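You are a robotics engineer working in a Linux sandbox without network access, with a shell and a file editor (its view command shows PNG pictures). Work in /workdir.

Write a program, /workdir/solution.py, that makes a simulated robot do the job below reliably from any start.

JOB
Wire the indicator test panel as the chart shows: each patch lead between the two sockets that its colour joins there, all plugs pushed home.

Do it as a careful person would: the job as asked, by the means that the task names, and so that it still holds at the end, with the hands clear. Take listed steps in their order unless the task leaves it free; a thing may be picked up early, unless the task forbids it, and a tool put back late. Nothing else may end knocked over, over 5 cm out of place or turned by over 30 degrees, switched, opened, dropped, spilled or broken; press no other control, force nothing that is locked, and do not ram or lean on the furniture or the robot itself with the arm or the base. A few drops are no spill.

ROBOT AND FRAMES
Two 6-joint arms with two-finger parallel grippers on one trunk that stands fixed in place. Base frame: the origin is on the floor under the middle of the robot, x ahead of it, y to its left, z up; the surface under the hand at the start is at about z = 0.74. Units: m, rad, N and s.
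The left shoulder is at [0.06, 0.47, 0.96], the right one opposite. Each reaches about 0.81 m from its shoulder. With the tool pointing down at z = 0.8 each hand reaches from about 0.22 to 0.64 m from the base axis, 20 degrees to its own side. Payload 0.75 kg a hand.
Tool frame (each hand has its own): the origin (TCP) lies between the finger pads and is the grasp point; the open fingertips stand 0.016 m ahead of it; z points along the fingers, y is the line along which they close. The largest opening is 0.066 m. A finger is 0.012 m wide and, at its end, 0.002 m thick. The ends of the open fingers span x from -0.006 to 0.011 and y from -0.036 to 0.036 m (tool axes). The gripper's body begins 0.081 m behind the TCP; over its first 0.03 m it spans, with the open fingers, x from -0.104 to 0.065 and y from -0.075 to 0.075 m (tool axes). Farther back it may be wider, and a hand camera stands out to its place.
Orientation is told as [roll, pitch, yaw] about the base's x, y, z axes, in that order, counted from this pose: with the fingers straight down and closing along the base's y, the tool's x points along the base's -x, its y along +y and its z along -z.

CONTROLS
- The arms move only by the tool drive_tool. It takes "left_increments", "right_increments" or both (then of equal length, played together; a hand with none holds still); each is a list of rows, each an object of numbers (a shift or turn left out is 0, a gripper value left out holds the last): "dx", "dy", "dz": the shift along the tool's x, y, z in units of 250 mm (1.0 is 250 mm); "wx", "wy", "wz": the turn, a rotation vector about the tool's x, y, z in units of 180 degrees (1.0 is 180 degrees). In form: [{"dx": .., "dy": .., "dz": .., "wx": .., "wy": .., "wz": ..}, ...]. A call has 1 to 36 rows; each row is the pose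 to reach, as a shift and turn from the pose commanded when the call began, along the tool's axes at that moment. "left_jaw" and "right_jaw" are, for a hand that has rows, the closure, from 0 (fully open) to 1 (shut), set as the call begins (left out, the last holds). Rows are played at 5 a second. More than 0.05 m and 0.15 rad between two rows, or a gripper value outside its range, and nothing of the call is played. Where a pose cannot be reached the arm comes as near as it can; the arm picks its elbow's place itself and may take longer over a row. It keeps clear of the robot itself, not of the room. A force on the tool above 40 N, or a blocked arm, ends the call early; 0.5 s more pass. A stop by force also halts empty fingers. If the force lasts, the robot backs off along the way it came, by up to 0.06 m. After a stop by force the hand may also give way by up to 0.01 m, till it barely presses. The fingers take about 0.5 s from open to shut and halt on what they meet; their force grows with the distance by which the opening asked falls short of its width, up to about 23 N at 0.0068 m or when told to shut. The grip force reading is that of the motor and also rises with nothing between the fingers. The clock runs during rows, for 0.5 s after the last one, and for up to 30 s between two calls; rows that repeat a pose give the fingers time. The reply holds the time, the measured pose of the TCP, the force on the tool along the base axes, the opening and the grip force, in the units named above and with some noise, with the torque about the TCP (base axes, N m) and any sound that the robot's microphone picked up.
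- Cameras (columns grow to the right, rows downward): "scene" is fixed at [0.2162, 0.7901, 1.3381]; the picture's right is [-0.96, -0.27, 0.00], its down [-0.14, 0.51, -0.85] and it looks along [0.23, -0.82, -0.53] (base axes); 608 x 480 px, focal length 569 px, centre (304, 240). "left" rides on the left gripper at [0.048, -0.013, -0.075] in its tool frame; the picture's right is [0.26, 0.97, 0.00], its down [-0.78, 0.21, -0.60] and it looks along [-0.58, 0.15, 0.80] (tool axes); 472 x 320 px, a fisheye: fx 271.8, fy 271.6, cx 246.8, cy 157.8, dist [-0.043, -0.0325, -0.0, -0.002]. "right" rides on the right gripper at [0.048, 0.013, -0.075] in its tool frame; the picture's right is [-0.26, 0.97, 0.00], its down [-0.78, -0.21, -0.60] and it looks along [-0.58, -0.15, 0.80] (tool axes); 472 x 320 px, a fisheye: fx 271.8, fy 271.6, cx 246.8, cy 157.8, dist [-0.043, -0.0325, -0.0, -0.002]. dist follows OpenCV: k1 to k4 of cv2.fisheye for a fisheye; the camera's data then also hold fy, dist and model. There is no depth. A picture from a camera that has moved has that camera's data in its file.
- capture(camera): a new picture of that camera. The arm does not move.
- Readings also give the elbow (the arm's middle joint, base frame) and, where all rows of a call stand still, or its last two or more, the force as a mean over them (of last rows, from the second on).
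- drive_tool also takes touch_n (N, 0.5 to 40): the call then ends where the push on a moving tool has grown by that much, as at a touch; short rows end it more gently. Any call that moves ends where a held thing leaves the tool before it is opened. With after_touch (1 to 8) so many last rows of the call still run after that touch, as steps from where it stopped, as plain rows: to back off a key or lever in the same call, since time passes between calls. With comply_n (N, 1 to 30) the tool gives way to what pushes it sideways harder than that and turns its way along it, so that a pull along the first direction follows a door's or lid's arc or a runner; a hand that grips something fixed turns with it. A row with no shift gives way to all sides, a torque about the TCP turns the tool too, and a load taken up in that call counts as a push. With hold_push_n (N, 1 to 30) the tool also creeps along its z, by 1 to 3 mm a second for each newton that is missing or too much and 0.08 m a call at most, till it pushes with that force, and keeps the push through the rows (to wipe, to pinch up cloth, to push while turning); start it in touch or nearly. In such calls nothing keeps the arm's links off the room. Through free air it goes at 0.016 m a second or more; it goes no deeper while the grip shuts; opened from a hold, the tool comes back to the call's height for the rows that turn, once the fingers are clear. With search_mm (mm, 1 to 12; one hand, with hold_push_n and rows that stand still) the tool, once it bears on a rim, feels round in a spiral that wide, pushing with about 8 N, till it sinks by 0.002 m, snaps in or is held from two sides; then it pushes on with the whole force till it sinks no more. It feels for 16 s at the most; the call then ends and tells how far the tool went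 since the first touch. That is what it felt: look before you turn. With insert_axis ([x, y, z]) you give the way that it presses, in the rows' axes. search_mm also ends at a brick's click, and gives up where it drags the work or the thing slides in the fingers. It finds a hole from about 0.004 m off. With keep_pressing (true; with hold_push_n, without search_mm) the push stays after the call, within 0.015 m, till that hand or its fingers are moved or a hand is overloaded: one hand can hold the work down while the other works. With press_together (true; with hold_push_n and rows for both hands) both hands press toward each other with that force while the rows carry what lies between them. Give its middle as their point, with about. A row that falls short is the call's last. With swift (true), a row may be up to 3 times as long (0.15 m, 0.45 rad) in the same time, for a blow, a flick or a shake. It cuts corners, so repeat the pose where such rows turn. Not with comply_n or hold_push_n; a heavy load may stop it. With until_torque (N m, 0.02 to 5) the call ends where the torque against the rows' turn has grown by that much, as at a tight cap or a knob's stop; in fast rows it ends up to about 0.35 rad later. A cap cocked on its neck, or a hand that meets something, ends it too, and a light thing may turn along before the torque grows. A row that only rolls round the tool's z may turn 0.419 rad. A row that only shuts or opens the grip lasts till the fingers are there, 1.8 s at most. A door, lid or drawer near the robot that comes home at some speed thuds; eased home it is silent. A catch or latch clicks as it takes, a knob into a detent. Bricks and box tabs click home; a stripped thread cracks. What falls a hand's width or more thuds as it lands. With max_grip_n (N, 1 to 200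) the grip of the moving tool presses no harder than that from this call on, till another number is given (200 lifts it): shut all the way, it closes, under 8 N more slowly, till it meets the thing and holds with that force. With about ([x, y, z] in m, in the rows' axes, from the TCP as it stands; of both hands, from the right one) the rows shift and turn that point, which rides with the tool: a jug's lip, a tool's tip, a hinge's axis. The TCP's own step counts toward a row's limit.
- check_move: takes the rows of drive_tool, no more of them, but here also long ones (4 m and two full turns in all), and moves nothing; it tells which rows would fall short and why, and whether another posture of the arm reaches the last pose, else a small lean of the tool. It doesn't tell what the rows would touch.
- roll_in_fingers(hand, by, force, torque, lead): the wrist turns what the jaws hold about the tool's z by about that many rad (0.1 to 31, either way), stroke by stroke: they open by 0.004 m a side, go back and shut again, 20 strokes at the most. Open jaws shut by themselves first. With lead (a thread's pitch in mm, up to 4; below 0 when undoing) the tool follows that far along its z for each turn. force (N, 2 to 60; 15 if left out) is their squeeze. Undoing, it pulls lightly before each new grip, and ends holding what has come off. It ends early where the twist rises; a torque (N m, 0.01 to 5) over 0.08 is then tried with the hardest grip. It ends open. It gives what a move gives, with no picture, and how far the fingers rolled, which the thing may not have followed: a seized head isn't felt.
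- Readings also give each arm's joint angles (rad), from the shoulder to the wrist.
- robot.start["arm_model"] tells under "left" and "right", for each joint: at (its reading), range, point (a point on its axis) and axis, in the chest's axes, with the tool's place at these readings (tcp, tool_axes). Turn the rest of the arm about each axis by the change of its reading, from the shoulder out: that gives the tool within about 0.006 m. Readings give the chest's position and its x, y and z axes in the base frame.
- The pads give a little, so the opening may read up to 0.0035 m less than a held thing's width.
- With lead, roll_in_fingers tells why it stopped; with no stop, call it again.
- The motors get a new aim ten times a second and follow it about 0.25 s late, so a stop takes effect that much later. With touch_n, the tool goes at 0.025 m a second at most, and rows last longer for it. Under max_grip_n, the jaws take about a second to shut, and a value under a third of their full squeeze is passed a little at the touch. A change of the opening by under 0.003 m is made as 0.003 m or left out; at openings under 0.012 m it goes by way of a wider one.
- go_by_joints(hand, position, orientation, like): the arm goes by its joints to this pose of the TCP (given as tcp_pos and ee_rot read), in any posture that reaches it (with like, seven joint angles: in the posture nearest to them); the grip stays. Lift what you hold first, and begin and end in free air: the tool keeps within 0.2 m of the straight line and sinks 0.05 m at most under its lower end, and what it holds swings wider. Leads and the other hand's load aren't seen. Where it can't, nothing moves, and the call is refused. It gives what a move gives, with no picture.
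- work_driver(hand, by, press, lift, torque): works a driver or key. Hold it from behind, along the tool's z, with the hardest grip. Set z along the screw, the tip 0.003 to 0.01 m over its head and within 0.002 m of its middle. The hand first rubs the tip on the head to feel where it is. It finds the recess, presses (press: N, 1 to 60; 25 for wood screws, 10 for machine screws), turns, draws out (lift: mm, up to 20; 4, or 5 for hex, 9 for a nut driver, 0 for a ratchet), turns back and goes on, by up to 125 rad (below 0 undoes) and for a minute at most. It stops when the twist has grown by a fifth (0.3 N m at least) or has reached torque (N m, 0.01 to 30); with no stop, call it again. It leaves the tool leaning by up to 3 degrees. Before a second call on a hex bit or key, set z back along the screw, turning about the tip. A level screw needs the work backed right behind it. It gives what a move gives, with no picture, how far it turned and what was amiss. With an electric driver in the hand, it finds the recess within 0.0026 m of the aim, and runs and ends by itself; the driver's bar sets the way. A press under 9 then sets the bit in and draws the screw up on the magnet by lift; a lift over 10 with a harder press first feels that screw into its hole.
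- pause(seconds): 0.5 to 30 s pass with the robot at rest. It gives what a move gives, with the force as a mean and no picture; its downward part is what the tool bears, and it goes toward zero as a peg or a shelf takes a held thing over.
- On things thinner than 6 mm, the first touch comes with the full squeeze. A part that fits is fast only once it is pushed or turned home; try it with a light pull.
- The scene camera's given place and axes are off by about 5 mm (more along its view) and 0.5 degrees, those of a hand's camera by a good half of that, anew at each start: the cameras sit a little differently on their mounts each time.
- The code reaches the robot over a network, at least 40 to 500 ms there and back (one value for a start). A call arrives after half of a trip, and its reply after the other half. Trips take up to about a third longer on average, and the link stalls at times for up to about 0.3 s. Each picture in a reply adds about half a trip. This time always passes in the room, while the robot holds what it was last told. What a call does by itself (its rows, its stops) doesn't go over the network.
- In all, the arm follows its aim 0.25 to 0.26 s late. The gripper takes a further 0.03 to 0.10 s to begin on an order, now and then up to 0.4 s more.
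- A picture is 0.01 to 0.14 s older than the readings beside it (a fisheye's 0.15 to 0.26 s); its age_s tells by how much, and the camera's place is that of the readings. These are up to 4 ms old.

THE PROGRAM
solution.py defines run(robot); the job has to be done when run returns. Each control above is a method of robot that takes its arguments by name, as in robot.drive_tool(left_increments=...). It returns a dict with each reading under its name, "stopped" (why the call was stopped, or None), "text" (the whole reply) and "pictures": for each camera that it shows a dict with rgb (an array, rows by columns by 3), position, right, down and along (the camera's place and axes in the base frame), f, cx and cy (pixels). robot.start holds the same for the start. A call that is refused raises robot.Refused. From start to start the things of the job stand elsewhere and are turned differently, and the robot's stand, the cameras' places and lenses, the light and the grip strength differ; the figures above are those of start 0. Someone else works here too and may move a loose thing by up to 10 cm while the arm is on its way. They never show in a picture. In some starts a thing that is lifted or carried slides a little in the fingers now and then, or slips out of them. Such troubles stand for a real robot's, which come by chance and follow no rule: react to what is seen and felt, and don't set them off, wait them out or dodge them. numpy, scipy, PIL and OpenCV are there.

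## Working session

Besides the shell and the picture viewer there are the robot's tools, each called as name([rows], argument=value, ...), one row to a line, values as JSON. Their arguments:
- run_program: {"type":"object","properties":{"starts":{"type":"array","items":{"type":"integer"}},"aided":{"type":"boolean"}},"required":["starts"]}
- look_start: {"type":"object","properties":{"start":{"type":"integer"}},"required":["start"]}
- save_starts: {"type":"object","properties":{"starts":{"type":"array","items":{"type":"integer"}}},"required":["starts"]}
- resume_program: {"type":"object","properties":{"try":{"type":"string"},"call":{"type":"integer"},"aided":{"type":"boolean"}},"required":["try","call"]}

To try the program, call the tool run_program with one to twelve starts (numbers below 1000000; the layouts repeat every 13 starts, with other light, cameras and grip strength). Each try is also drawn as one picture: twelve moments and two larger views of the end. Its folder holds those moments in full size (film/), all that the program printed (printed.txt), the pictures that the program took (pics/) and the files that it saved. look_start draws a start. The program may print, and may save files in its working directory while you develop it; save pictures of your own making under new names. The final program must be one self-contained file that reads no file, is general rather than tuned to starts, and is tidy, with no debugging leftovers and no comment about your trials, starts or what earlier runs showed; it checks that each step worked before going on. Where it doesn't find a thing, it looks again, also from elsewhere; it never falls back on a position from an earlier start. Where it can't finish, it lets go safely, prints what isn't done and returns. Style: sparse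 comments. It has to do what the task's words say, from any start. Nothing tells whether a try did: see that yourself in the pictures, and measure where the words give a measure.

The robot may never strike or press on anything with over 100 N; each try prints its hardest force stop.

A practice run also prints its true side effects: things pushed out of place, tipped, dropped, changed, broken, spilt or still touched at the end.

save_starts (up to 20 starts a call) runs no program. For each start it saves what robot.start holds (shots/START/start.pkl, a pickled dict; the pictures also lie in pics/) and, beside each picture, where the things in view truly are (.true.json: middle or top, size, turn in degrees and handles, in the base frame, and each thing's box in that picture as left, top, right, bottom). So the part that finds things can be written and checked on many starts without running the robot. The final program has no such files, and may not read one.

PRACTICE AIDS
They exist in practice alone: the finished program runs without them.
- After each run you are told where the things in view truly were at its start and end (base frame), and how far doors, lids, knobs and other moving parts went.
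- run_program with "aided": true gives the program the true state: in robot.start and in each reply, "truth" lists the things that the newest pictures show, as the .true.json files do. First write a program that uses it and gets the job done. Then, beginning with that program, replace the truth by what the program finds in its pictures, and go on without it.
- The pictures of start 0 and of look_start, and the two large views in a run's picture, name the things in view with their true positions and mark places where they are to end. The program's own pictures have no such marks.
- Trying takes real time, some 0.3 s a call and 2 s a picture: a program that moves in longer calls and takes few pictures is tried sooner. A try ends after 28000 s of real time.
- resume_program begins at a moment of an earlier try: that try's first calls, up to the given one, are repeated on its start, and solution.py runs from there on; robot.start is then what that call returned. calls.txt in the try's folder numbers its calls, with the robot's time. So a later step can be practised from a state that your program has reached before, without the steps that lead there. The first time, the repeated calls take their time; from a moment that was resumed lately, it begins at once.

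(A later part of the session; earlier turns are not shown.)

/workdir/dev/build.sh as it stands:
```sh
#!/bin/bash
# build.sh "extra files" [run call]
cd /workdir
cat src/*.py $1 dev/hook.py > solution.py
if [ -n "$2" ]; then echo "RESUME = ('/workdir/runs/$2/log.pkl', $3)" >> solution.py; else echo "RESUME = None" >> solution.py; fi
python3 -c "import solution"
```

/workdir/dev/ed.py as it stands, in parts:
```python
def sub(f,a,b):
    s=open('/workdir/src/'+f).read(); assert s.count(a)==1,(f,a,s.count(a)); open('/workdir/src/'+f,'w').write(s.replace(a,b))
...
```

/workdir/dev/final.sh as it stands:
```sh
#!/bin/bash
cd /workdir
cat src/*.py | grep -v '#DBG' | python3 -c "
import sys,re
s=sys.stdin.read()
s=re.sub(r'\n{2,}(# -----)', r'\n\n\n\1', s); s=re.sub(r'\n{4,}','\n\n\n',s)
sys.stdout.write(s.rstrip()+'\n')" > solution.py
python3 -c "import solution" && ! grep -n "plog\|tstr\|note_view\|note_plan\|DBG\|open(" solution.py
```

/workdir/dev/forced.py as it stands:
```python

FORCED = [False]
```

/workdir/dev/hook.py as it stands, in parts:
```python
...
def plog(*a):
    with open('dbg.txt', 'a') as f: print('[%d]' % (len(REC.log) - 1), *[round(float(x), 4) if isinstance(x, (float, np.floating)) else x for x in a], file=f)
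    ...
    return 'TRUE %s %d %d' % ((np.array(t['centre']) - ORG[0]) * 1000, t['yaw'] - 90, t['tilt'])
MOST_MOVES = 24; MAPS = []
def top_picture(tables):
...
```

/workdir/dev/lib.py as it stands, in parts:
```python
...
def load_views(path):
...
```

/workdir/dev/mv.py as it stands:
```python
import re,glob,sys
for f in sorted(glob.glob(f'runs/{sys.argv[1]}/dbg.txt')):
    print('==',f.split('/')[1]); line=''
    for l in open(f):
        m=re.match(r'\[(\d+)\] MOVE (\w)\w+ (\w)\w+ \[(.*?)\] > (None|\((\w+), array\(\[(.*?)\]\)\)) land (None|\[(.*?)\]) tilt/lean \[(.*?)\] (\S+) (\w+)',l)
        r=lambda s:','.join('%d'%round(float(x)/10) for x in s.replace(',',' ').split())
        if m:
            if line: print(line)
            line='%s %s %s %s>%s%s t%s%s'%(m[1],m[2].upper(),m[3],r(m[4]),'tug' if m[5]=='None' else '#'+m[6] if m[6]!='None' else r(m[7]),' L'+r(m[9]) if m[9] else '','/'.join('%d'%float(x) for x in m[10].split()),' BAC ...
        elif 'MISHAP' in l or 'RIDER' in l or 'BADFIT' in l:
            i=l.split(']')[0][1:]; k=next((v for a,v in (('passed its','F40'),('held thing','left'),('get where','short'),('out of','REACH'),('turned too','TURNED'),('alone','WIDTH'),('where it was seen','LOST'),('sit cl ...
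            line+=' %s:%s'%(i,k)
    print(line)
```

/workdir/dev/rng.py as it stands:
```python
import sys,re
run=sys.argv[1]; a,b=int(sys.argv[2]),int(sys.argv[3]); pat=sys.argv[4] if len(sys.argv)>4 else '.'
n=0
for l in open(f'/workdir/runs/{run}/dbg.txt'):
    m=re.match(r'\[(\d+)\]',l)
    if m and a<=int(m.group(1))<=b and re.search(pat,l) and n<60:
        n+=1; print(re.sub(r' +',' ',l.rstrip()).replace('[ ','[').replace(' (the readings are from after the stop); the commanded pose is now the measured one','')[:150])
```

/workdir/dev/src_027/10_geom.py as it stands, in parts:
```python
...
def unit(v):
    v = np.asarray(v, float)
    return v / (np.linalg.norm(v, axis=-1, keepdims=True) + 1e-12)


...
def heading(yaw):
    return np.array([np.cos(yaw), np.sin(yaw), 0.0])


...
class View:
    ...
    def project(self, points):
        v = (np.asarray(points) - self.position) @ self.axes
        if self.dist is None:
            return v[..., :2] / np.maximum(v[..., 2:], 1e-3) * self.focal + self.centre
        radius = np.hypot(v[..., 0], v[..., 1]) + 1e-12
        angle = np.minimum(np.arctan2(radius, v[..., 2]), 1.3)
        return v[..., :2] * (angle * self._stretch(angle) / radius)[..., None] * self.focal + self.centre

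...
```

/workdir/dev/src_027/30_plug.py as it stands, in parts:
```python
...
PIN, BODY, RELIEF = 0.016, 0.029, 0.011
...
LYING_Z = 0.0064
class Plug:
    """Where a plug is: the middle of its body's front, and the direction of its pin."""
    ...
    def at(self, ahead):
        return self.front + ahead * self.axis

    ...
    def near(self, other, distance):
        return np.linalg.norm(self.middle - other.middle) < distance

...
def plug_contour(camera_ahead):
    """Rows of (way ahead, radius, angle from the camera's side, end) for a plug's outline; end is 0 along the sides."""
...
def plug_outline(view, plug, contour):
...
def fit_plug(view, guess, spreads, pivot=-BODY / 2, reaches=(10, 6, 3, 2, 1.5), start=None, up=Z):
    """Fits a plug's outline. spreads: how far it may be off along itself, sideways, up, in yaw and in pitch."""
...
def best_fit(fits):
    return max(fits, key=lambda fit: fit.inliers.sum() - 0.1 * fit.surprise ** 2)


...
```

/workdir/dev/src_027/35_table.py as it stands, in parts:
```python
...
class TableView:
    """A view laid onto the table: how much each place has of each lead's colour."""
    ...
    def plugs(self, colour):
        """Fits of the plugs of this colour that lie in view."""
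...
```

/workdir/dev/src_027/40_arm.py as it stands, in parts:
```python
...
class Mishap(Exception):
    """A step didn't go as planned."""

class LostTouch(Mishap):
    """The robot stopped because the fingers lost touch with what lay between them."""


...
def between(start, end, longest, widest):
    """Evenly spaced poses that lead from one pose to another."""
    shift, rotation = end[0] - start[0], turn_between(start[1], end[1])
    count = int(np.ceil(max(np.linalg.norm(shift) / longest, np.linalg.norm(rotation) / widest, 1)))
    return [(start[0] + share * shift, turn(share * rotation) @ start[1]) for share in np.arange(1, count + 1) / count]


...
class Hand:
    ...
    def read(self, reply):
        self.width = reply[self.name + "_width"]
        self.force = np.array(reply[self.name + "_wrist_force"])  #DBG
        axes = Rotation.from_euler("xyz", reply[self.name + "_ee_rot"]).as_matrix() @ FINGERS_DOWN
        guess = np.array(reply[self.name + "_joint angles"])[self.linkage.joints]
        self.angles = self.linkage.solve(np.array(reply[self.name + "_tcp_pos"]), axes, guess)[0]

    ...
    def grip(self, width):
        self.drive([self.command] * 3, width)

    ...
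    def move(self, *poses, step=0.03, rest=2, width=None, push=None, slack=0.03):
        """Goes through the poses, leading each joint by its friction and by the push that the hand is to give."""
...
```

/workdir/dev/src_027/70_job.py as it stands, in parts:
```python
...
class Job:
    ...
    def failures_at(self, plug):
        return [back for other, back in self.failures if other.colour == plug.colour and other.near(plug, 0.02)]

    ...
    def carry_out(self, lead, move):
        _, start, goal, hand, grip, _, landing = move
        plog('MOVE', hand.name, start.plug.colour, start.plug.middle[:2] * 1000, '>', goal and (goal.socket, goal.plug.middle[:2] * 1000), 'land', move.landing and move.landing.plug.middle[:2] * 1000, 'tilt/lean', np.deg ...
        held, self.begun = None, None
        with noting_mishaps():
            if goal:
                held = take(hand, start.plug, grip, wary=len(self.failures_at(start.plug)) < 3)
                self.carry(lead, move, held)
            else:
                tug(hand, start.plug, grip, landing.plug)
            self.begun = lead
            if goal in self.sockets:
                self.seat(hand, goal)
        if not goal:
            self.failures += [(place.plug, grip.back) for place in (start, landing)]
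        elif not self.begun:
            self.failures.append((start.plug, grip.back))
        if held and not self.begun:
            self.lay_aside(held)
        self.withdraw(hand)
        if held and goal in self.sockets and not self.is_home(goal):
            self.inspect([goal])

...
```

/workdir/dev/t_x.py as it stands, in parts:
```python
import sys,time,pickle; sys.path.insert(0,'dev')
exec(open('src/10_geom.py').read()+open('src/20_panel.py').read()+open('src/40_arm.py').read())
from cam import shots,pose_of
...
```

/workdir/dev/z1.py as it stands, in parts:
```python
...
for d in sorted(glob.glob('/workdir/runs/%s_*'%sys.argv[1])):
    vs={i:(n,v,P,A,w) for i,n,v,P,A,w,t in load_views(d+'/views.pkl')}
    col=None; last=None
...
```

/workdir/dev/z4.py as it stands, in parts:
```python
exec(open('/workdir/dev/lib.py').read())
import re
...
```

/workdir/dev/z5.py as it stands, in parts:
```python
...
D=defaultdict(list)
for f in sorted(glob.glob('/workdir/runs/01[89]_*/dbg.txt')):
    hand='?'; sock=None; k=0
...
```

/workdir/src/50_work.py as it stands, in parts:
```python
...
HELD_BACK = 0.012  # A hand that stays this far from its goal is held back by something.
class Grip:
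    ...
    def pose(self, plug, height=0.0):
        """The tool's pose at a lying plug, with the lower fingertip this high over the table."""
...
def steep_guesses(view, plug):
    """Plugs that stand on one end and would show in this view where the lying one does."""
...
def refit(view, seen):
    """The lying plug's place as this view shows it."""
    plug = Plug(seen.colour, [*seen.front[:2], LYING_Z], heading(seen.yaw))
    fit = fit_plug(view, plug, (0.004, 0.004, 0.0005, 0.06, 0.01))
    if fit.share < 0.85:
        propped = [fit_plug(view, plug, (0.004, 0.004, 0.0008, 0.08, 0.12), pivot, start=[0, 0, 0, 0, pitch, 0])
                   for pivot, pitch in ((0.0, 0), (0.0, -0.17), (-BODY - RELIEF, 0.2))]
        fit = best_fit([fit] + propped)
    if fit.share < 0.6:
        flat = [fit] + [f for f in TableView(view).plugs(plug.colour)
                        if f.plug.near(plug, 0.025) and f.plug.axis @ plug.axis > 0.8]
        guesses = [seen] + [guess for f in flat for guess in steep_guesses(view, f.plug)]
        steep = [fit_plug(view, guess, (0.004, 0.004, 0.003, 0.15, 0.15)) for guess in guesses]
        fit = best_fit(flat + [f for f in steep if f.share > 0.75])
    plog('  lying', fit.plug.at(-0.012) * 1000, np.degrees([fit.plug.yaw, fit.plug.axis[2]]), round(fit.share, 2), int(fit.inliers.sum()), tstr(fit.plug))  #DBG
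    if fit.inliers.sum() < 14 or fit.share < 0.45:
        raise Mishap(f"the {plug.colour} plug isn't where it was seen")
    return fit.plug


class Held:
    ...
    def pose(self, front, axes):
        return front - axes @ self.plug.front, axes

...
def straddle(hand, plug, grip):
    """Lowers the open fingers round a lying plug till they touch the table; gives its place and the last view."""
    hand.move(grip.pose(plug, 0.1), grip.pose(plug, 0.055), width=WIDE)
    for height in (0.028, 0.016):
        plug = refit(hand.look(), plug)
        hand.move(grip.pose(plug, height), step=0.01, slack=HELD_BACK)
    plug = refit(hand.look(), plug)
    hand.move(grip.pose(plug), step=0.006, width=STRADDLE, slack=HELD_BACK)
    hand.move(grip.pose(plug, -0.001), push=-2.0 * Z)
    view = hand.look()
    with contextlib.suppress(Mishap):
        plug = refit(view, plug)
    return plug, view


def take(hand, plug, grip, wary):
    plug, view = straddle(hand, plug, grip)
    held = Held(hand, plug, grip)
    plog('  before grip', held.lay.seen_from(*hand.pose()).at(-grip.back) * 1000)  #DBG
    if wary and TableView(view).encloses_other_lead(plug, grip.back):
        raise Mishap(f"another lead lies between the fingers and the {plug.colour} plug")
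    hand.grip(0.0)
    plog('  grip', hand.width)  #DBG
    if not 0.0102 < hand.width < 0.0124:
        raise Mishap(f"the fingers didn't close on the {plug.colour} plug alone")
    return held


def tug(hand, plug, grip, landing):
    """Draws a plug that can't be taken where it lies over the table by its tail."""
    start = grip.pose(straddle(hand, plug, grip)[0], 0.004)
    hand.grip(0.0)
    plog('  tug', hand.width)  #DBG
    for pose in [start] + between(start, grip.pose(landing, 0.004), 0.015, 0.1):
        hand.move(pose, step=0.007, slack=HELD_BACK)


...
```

```bash
cd /workdir; cat > /tmp/t.py <<'E'
exec(open('/workdir/dev/lib.py').read())
import re
num=r'[-\d.]+'
n=0
for d in sorted(glob.glob('/workdir/runs/0[12][6-9]_*')):
    try: L=open(d+'/dbg.txt').read().split('\n')
    except OSError: continue
    todo=[]; col=None; prev=None
    for l in L:
        m=re.match(r'\[(\d+)\] MOVE \w+ (\w+) \[ *(%s) +(%s) *\]'%(num,num),l)
        if m: col=m.group(2); prev=np.array([float(m.group(3)),float(m.group(4))])/1000; first=True
        m=re.match(r'\[(\d+)\] +lying \[ *(%s) +(%s) +(%s) *\] \[ *(%s) +(%s) *\] (%s) (\d+)(.*)'%((num,)*6),l)
        if m:
            v=[float(x) for x in m.groups()[:8]]; ax=heading(np.radians(v[4]))
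            if v[6]<0.6: todo.append((int(v[0]),Plug(col,np.r_[prev,LYING_Z]+BODY/2*ax,ax),v,m.group(9)))
            prev=np.array(v[1:3])/1000-0.0025*ax[:2]
    if not todo: continue
    V={i:v for i,_,v,*_ in load_views(d+'/views.pkl')}
    for i,g,v,t in todo[:7]:
        last=[]; plog=lambda *a: last.append(a)
        try: p=refit(V[i],g)
        except Mishap: p=None
        a=last[-1]; changed=abs(a[2][1]-v[5])>8
        n+=1
        if changed or p is None: print(d[-12:],i,g.colour[0],'old',v[6],'new',a[1],a[2],a[3],a[4],'LOST' if p is None else '',re.sub(' +',' ',t))
print(n)
E
python3 /tmp/t.py 2>&1 | cut -c1-150 | tail -30
```

```text
/016_start67 971 g old 0.56 new [-141.1 -166.1   11.2] [8.7 9.7] 0.87 48   TRUE [-144.6 -164.8 10. ] -143 101
/016_start69 578 b old 0.29 new [-90.5 -96.    6.6] [-46.4   0.4] 0.29 16 LOST  TRUE [ -77.4 -100. 6. ] -39 90
/017_start67 790 g old 0.16 new [ -93.6 -167.     7.4] [152.8  -4.5] 0.16 9 LOST  TRUE [ -81.6 -150.8 10. ] -203 73
/017_start67 843 g old 0.55 new [-117.1 -178.8   14. ] [56.2 14.5] 0.93 51   TRUE [-122.6 -176.8 15. ] -67 102
/017_start67 845 g old 0.49 new [-117.  -178.9   14.3] [56.5 15. ] 1.0 55   TRUE [-122.6 -176.8 15. ] -67 102
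/017_start67 848 g old 0.36 new [-116.3 -178.1   14.2] [56.3 14.9] 0.87 48   TRUE [-122.6 -176.8 15. ] -67 102
/017_start67 868 g old 0.55 new [-116.  -178.1   13.5] [56.3 13.5] 0.98 54   TRUE [-122.6 -176.8 15. ] -67 102
/017_start67 870 g old 0.53 new [-115.9 -177.8   13.7] [56.4 14. ] 0.98 54   TRUE [-122.6 -176.8 15. ] -67 102
/017_start67 873 g old 0.53 new [-115.2 -177.1   13.8] [56.5 13.8] 0.91 50   TRUE [-122.6 -176.8 15. ] -67 102
/017_start81 633 y old 0.51 new [-104.7    7.6   15.2] [-2.7 16.9] 0.78 43   TRUE [-105.1 6.9 18. ] -260 110
/017_start81 635 y old 0.45 new [-105.5    7.5   16.3] [-3.1 19.4] 0.76 42   TRUE [-105.1 6.9 18. ] -260 110
/017_start81 638 y old 0.39 new [-105.2    7.4   15.2] [-11.2  17. ] 0.73 35   TRUE [-105.1 6.9 17. ] -211 111
/017_start81 658 y old 0.56 new [-106.1    7.4   16.4] [-12.3  19.9] 0.93 51   TRUE [-105.1 6.9 17. ] -211 111
/017_start81 660 y old 0.53 new [-106.7    7.4   16.5] [-12.4  20.5] 0.98 54   TRUE [-105.1 6.9 17. ] -211 111
/017_start81 663 y old 0.51 new [-105.2    7.7   15. ] [-11.1  17. ] 0.76 42   TRUE [-105.1 6.9 17. ] -211 111
/017_start85 765 b old 0.57 new [-105.7  -48.6   14.5] [-23.5  15.3] 0.94 44   TRUE [-113.4 -45.4 15. ] -25 101
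/017_start85 767 b old 0.49 new [-105.5  -48.6   14.8] [-23.5  15.8] 0.89 49   TRUE [-113.4 -45.4 15. ] -25 101
/017_start85 769 b old 0.42 new [-103.7  -49.5   13.5] [-22.9  13.8] 0.65 36   TRUE [-113.4 -45.4 15. ] -25 101
/017_start85 787 b old 0.55 new [-105.6  -48.8   14.5] [-23.5  15.4] 0.85 46   TRUE [-113.4 -45.4 15. ] -25 101
/017_start87 522 y old 0.48 new [-132.5  -35.8   17.5] [-35.5 -25.8] 0.76 37   TRUE [-124.1 -55.4 7. ] -36 89
/018_start98 659 b old 0.29 new [-45.3 -91.5   6.5] [-30.8   0.1] 0.29 16 LOST  TRUE [-49.9 -90.4 8. ] -26 82
/018_start98 728 b old 0.4 new [-77.9 -99.2   5.6] [2.5 3.9] 0.4 22 LOST  TRUE [ -83.9 -100.4 7. ] 3 90
028_start142 927 g old 0.33 new [ -79.5 -124.5    7.6] [105.8  -4.7] 0.35 19 LOST  TRUE [ -87.5 -122. 19. ] -75 49
028_start142 945 g old 0.4 new [ -79.7 -124.3    7.2] [105.   -3.2] 0.38 21 LOST  TRUE [ -87.5 -122. 19. ] -75 49
028_start142 963 g old 0.31 new [ -79.2 -124.5    7.3] [108.1  -3.5] 0.29 16 LOST  TRUE [ -87.5 -122. 19. ] -75 49
028_start142 981 g old 0.27 new [ -79.1 -126.5    9.9] [110.6   6.8] 0.27 15 LOST  TRUE [ -87.5 -122. 19. ] -75 49
028_start142 999 g old 0.35 new [ -79.7 -124.3    7.2] [106.3  -3. ] 0.35 19 LOST  TRUE [ -87.5 -122. 19. ] -75 49
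028_start142 1017 g old 0.36 new [ -79.7 -124.5    7.3] [105.5  -3.6] 0.36 20 LOST  TRUE [ -87.5 -122. 19. ] -75 49
028_start142 1035 g old 0.27 new [ -79.1 -126.4    9.8] [110.4   6.6] 0.29 16 LOST  TRUE [ -87.5 -122. 19. ] -75 49
40
```

```bash
cd /workdir; cat > /tmp/t2.py <<'E'
exec(open('/workdir/dev/lib.py').read())
V={i:v for i,_,v,*_ in load_views('/workdir/runs/028_start142/views.pkl')}
ims=[]
def show(f): return '%s %s %.2f %d s%.1f'%(f.plug.at(-0.012)*1000,np.degrees([f.plug.yaw,np.arcsin(f.plug.axis[2])]),f.share,f.inliers.sum(),f.surprise)
for i in (927,981):
    v=V[i]; ax=heading(np.radians(108)); g=Plug('green',np.array([-0.0744,-0.130,LYING_Z])+0.012*ax,ax)
    f0=fit_plug(v,g,(0.004,0.004,0.0005,0.06,0.01)); print(i,'cam',v.position*1000,'flat',show(f0))
    around=TableView(v).plugs('green')
    for f in around: print(' around',show(f))
    for gg in steep_guesses(v,f0.plug): print('  guess',gg.at(-0.012)*1000,np.degrees([gg.yaw,np.arcsin(gg.axis[2])]),'->',show(fit_plug(v,gg,(0.004,0.004,0.003,0.15,0.15))))
    best=None
    for yaw in (80,95,110,125):
      for dx in (0,0.004,0.008):
        a=unit(heading(np.radians(yaw))*np.cos(0.72)-Z*np.sin(0.72)); t=Plug('green',np.array([-0.0875+dx,-0.124,0.019])+0.012*a,a)
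        f=fit_plug(v,t,(0.004,0.004,0.003,0.15,0.15)); best=f if best is None else best_fit([best,f])
    print(' true',show(best))
    im=cv2.resize(v.rgb,None,fx=4,fy=4,interpolation=cv2.INTER_CUBIC)
    for p,c in ((f0.plug,(255,0,0)),(best.plug,(0,0,255))):
        for u in plug_outline(v,p,plug_contour((v.position-p.front)@p.axis))[0]: cv2.circle(im,tuple(int(x) for x in u*4+1.5),2,c,-1)
    u=(v.project(best.plug.middle)*4).astype(int); ims.append(cv2.copyMakeBorder(im,200,200,200,200,0)[u[1]:u[1]+400,u[0]:u[0]+400])
cv2.imwrite('/workdir/view/m.png',np.hstack(ims)[...,::-1])
E
python3 /tmp/t2.py
```

```text
927 cam [ -63.9 -193.5  130.2] flat [ -79.7 -124.     6.5] [107.9   0. ] 0.33 18 s2.0
 around [ -87.2 -120.3    6.1] [57.1 -0. ] 0.40 22 s0.6
  guess [ -78.1 -130.9   19.5] [111.7  51.5] -> [ -77.4 -132.3   17.4] [118.1  53.7] 0.27 15 s0.8
  guess [ -78.8 -127.9   14.3] [109.6  28.6] -> [ -78.1 -129.5   13.1] [109.1  24.1] 0.22 12 s0.7
  guess [ -78.3 -129.7   15.4] [106.3 -28.6] -> [ -79.2 -128.    16.2] [101.8 -26.3] 0.35 19 s0.8
  guess [ -76.9 -135.4   23.9] [104.2 -51.5] -> [ -76.5 -136.1   22.9] [104.6 -48.5] 0.20 11 s0.6
 true [ -82.4 -127.7   19.7] [ 79.3 -41. ] 0.89 49 s1.1
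981 cam [ -56.  -218.   132.3] flat [ -78.  -129.5    6.4] [107.4   0. ] 0.07 4 s0.9
 around [ -88.5 -117.8    6.4] [44.7  0.1] 0.47 22 s0.2
 around [-110.  -147.     6.2] [51.5 -0.2] 0.18 10 s1.0
  guess [ -75.9 -138.    19.5] [110.5  51.5] -> [ -77.2 -136.8   21.7] [110.2  52.3] 0.27 15 s0.7
  guess [ -76.8 -134.4   14.3] [108.8  28.6] -> [ -78.4 -132.2   16.2] [106.   29.4] 0.29 16 s0.9
  guess [ -76.2 -136.7   15.4] [106.1 -28.6] -> [ -76.2 -135.5   15.5] [112.2 -27.9] 0.11 6 s0.7
  guess [ -74.4 -143.7   23.9] [104.3 -51.5] -> [ -76.  -141.5   26.6] [104.2 -47.4] 0.27 15 s1.3
 true [ -80.  -124.1   17.7] [101.5 -47.6] 0.76 42 s1.1
```

View /workdir/view/m.png

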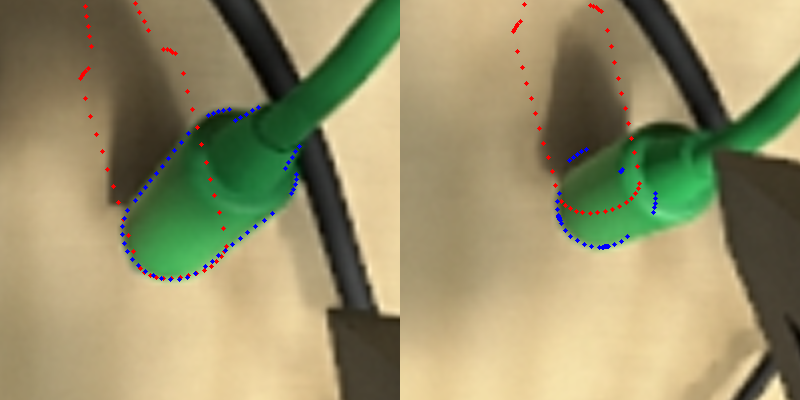

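```bash
cd /workdir; python3 - <<'E'
exec(open('/workdir/dev/ed.py').read())
f='50_work.py'
between(f,"        flat = [fit] + [f for f in TableView","    plog('  lying'",'''        around = [f for f in TableView(view).plugs(plug.colour) if f.plug.near(plug, 0.025)]
        guesses = [seen] + [guess for f in [fit] + around for guess in steep_guesses(view, f.plug)]
        steep = [fit_plug(view, guess, (0.004, 0.004, 0.003, 0.15, 0.15)) for guess in guesses]
        others = around + [f for f in steep if f.share > 0.8]
        fit = best_fit([fit] + [f for f in others if heading(f.plug.yaw) @ plug.axis > 0.8])
''')
sub(f,"""raise Mishap(f"the {plug.colour} plug isn't where it was seen")""","""raise Unseen(f"the {plug.colour} plug isn't where it was seen")""")
sub(f,"""    with contextlib.suppress(Mishap):
        plug = refit(view, plug)""","""    with contextlib.suppress(Unseen):
        plug = refit(view, plug)""")
sub('40_arm.py',"""class LostTouch(Mishap):""",'''class Unseen(Mishap):
    """A plug couldn't be made out from close by."""


class LostTouch(Mishap):''')
between(f,"def tug(","    hand.grip(0.0)\n    plog('  tug'",'''def tug(hand, plug, grip, landing, wary):
    """Draws a plug that can't be taken where it lies over the table by its tail."""
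    try:
        plug = straddle(hand, plug, grip)[0]
    except Unseen:
        if wary:
            raise
        plog('  BLIND')  #DBG
        hand.move(grip.pose(plug, 0.002), step=0.006, slack=HELD_BACK)
    start = grip.pose(plug, 0.004)
''')
f='70_job.py'
sub(f,"""        held, self.begun = None, None
""","""        held, self.begun, wary = None, None, len(self.failures_at(start.plug)) < 3
""")
sub(f,"take(hand, start.plug, grip, wary=len(self.failures_at(start.plug)) < 3)","take(hand, start.plug, grip, wary)")
sub(f,"tug(hand, start.plug, grip, landing.plug)","tug(hand, start.plug, grip, landing.plug, wary)")
E
python3 /tmp/t.py 2>&1 | cut -c1-130 | grep "028_\|start87\|start81\|^[0-9]" | tail -16; dev/build.sh dev/forced.py 028_start142 925
```

```text
/017_start81 633 y old 0.51 new [-104.7    7.6   15.2] [-2.7 16.9] 0.78 43   TRUE [-105.1 6.9 18. ] -260 110
/017_start81 635 y old 0.45 new [-105.5    7.5   16.3] [-3.1 19.4] 0.76 42   TRUE [-105.1 6.9 18. ] -260 110
/017_start81 638 y old 0.39 new [-105.2    7.4   15.2] [-11.2  17. ] 0.73 35   TRUE [-105.1 6.9 17. ] -211 111
/017_start81 658 y old 0.56 new [-106.1    7.4   16.4] [-12.3  19.9] 0.93 51   TRUE [-105.1 6.9 17. ] -211 111
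/017_start81 660 y old 0.53 new [-106.7    7.4   16.5] [-12.4  20.5] 0.98 54   TRUE [-105.1 6.9 17. ] -211 111
/017_start81 663 y old 0.51 new [-105.2    7.7   15. ] [-11.1  17. ] 0.76 42   TRUE [-105.1 6.9 17. ] -211 111
028_start142 927 g old 0.33 new [ -82.7 -126.6   17.8] [ 78.4 -37. ] 0.93 51   TRUE [ -87.5 -122. 19. ] -75 49
028_start142 945 g old 0.4 new [ -83.  -126.3   17.2] [ 77.7 -36.8] 0.93 51   TRUE [ -87.5 -122. 19. ] -75 49
028_start142 963 g old 0.31 new [ -82.7 -126.9   18.2] [ 78.5 -37. ] 0.91 50   TRUE [ -87.5 -122. 19. ] -75 49
028_start142 981 g old 0.27 new [ -82.2 -128.1   20.4] [ 80.3 -38.4] 0.87 41   TRUE [ -87.5 -122. 19. ] -75 49
028_start142 999 g old 0.35 new [ -83.  -126.3   17.3] [ 77.8 -36.7] 0.93 51   TRUE [ -87.5 -122. 19. ] -75 49
028_start142 1017 g old 0.36 new [ -83.  -125.8   16.6] [ 77.9 -36.4] 0.91 50   TRUE [ -87.5 -122. 19. ] -75 49
028_start142 1035 g old 0.27 new [ -82.1 -128.4   20.8] [ 79.8 -38.1] 0.87 45   TRUE [ -87.5 -122. 19. ] -75 49
40
```

resume_program(try="028_start142", call=925, aided=true)

```text
start 142: the program ran to its end; ended at 2316 s after 181 calls; force stops 4, the hardest at 40 N; side effects: none; picture: runs/029_start142/film.png
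truly, at the start (base frame, m): red patch lead middle [0.346, 0.093, 0.742]; red banana plug middle [0.481, 0.095, 0.746], turned 80.0 degrees; red banana plug middle [0.472, 0.044, 0.746], turned 80.0 degrees; yellow patch lead middle [0.283, -0.068, 0.742]; yellow banana plug middle [0.413, -0.106, 0.746], turned 63.0 degrees; yellow banana plug middle [0.389, -0.152, 0.746], turned 62.0 degrees; black patch lead middle [0.358, 0.363, 0.742]; black banana plug middle [0.486, 0.32, 0.746], turned 60.0 degrees; black banana plug middle [0.46, 0.275, 0.746], turned 60.0 degrees; green patch lead middle [0.366, -0.107, 0.747]; green banana plug middle [0.475, -0.028, 0.746], turned 113.0 degrees; green banana plug middle [0.494, -0.076, 0.746], turned 113.0 degrees
truly, at the end (base frame, m): red patch lead middle [0.416, 0.234, 0.752]; red banana plug middle [0.54, 0.306, 0.78], turned 90.0 degrees; red banana plug middle [0.54, 0.161, 0.78], turned 90.0 degrees; yellow patch lead middle [0.42, 0.132, 0.756]; yellow banana plug middle [0.54, 0.238, 0.78], turned 90.0 degrees; yellow banana plug middle [0.54, 0.017, 0.78], turned 90.0 degrees; black patch lead middle [0.45, -0.022, 0.762]; black banana plug middle [0.54, -0.128, 0.78], turned 90.0 degrees; black banana plug middle [0.54, 0.093, 0.78], turned 91.0 degrees; green patch lead middle [0.42, -0.143, 0.759]; green banana plug middle [0.54, -0.196, 0.78], turned -90.0 degrees; green banana plug middle [0.54, -0.052, 0.78], turned -89.0 degrees
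Setback: another lead lies between the fingers and the black plug.
Setback: the left arm stopped in row 11 (left hand): the force on the tool passed its limit at 40 N (the readings are from after the stop).
Setback: the left arm stopped in row 34 (left hand): the force on the tool passed its limit at 40 N (the readings are from after the stop).
Setback: the left arm stopped in row 9 (left hand): the force on the tool passed its limit at 40 N (the readings are from after the stop).
Setback: the left arm stopped in row 8 (left hand): the force on the tool passed its limit at 40 N (the readings are from after the stop).
All four leads are wired as the chart shows, and all plugs are home.
```

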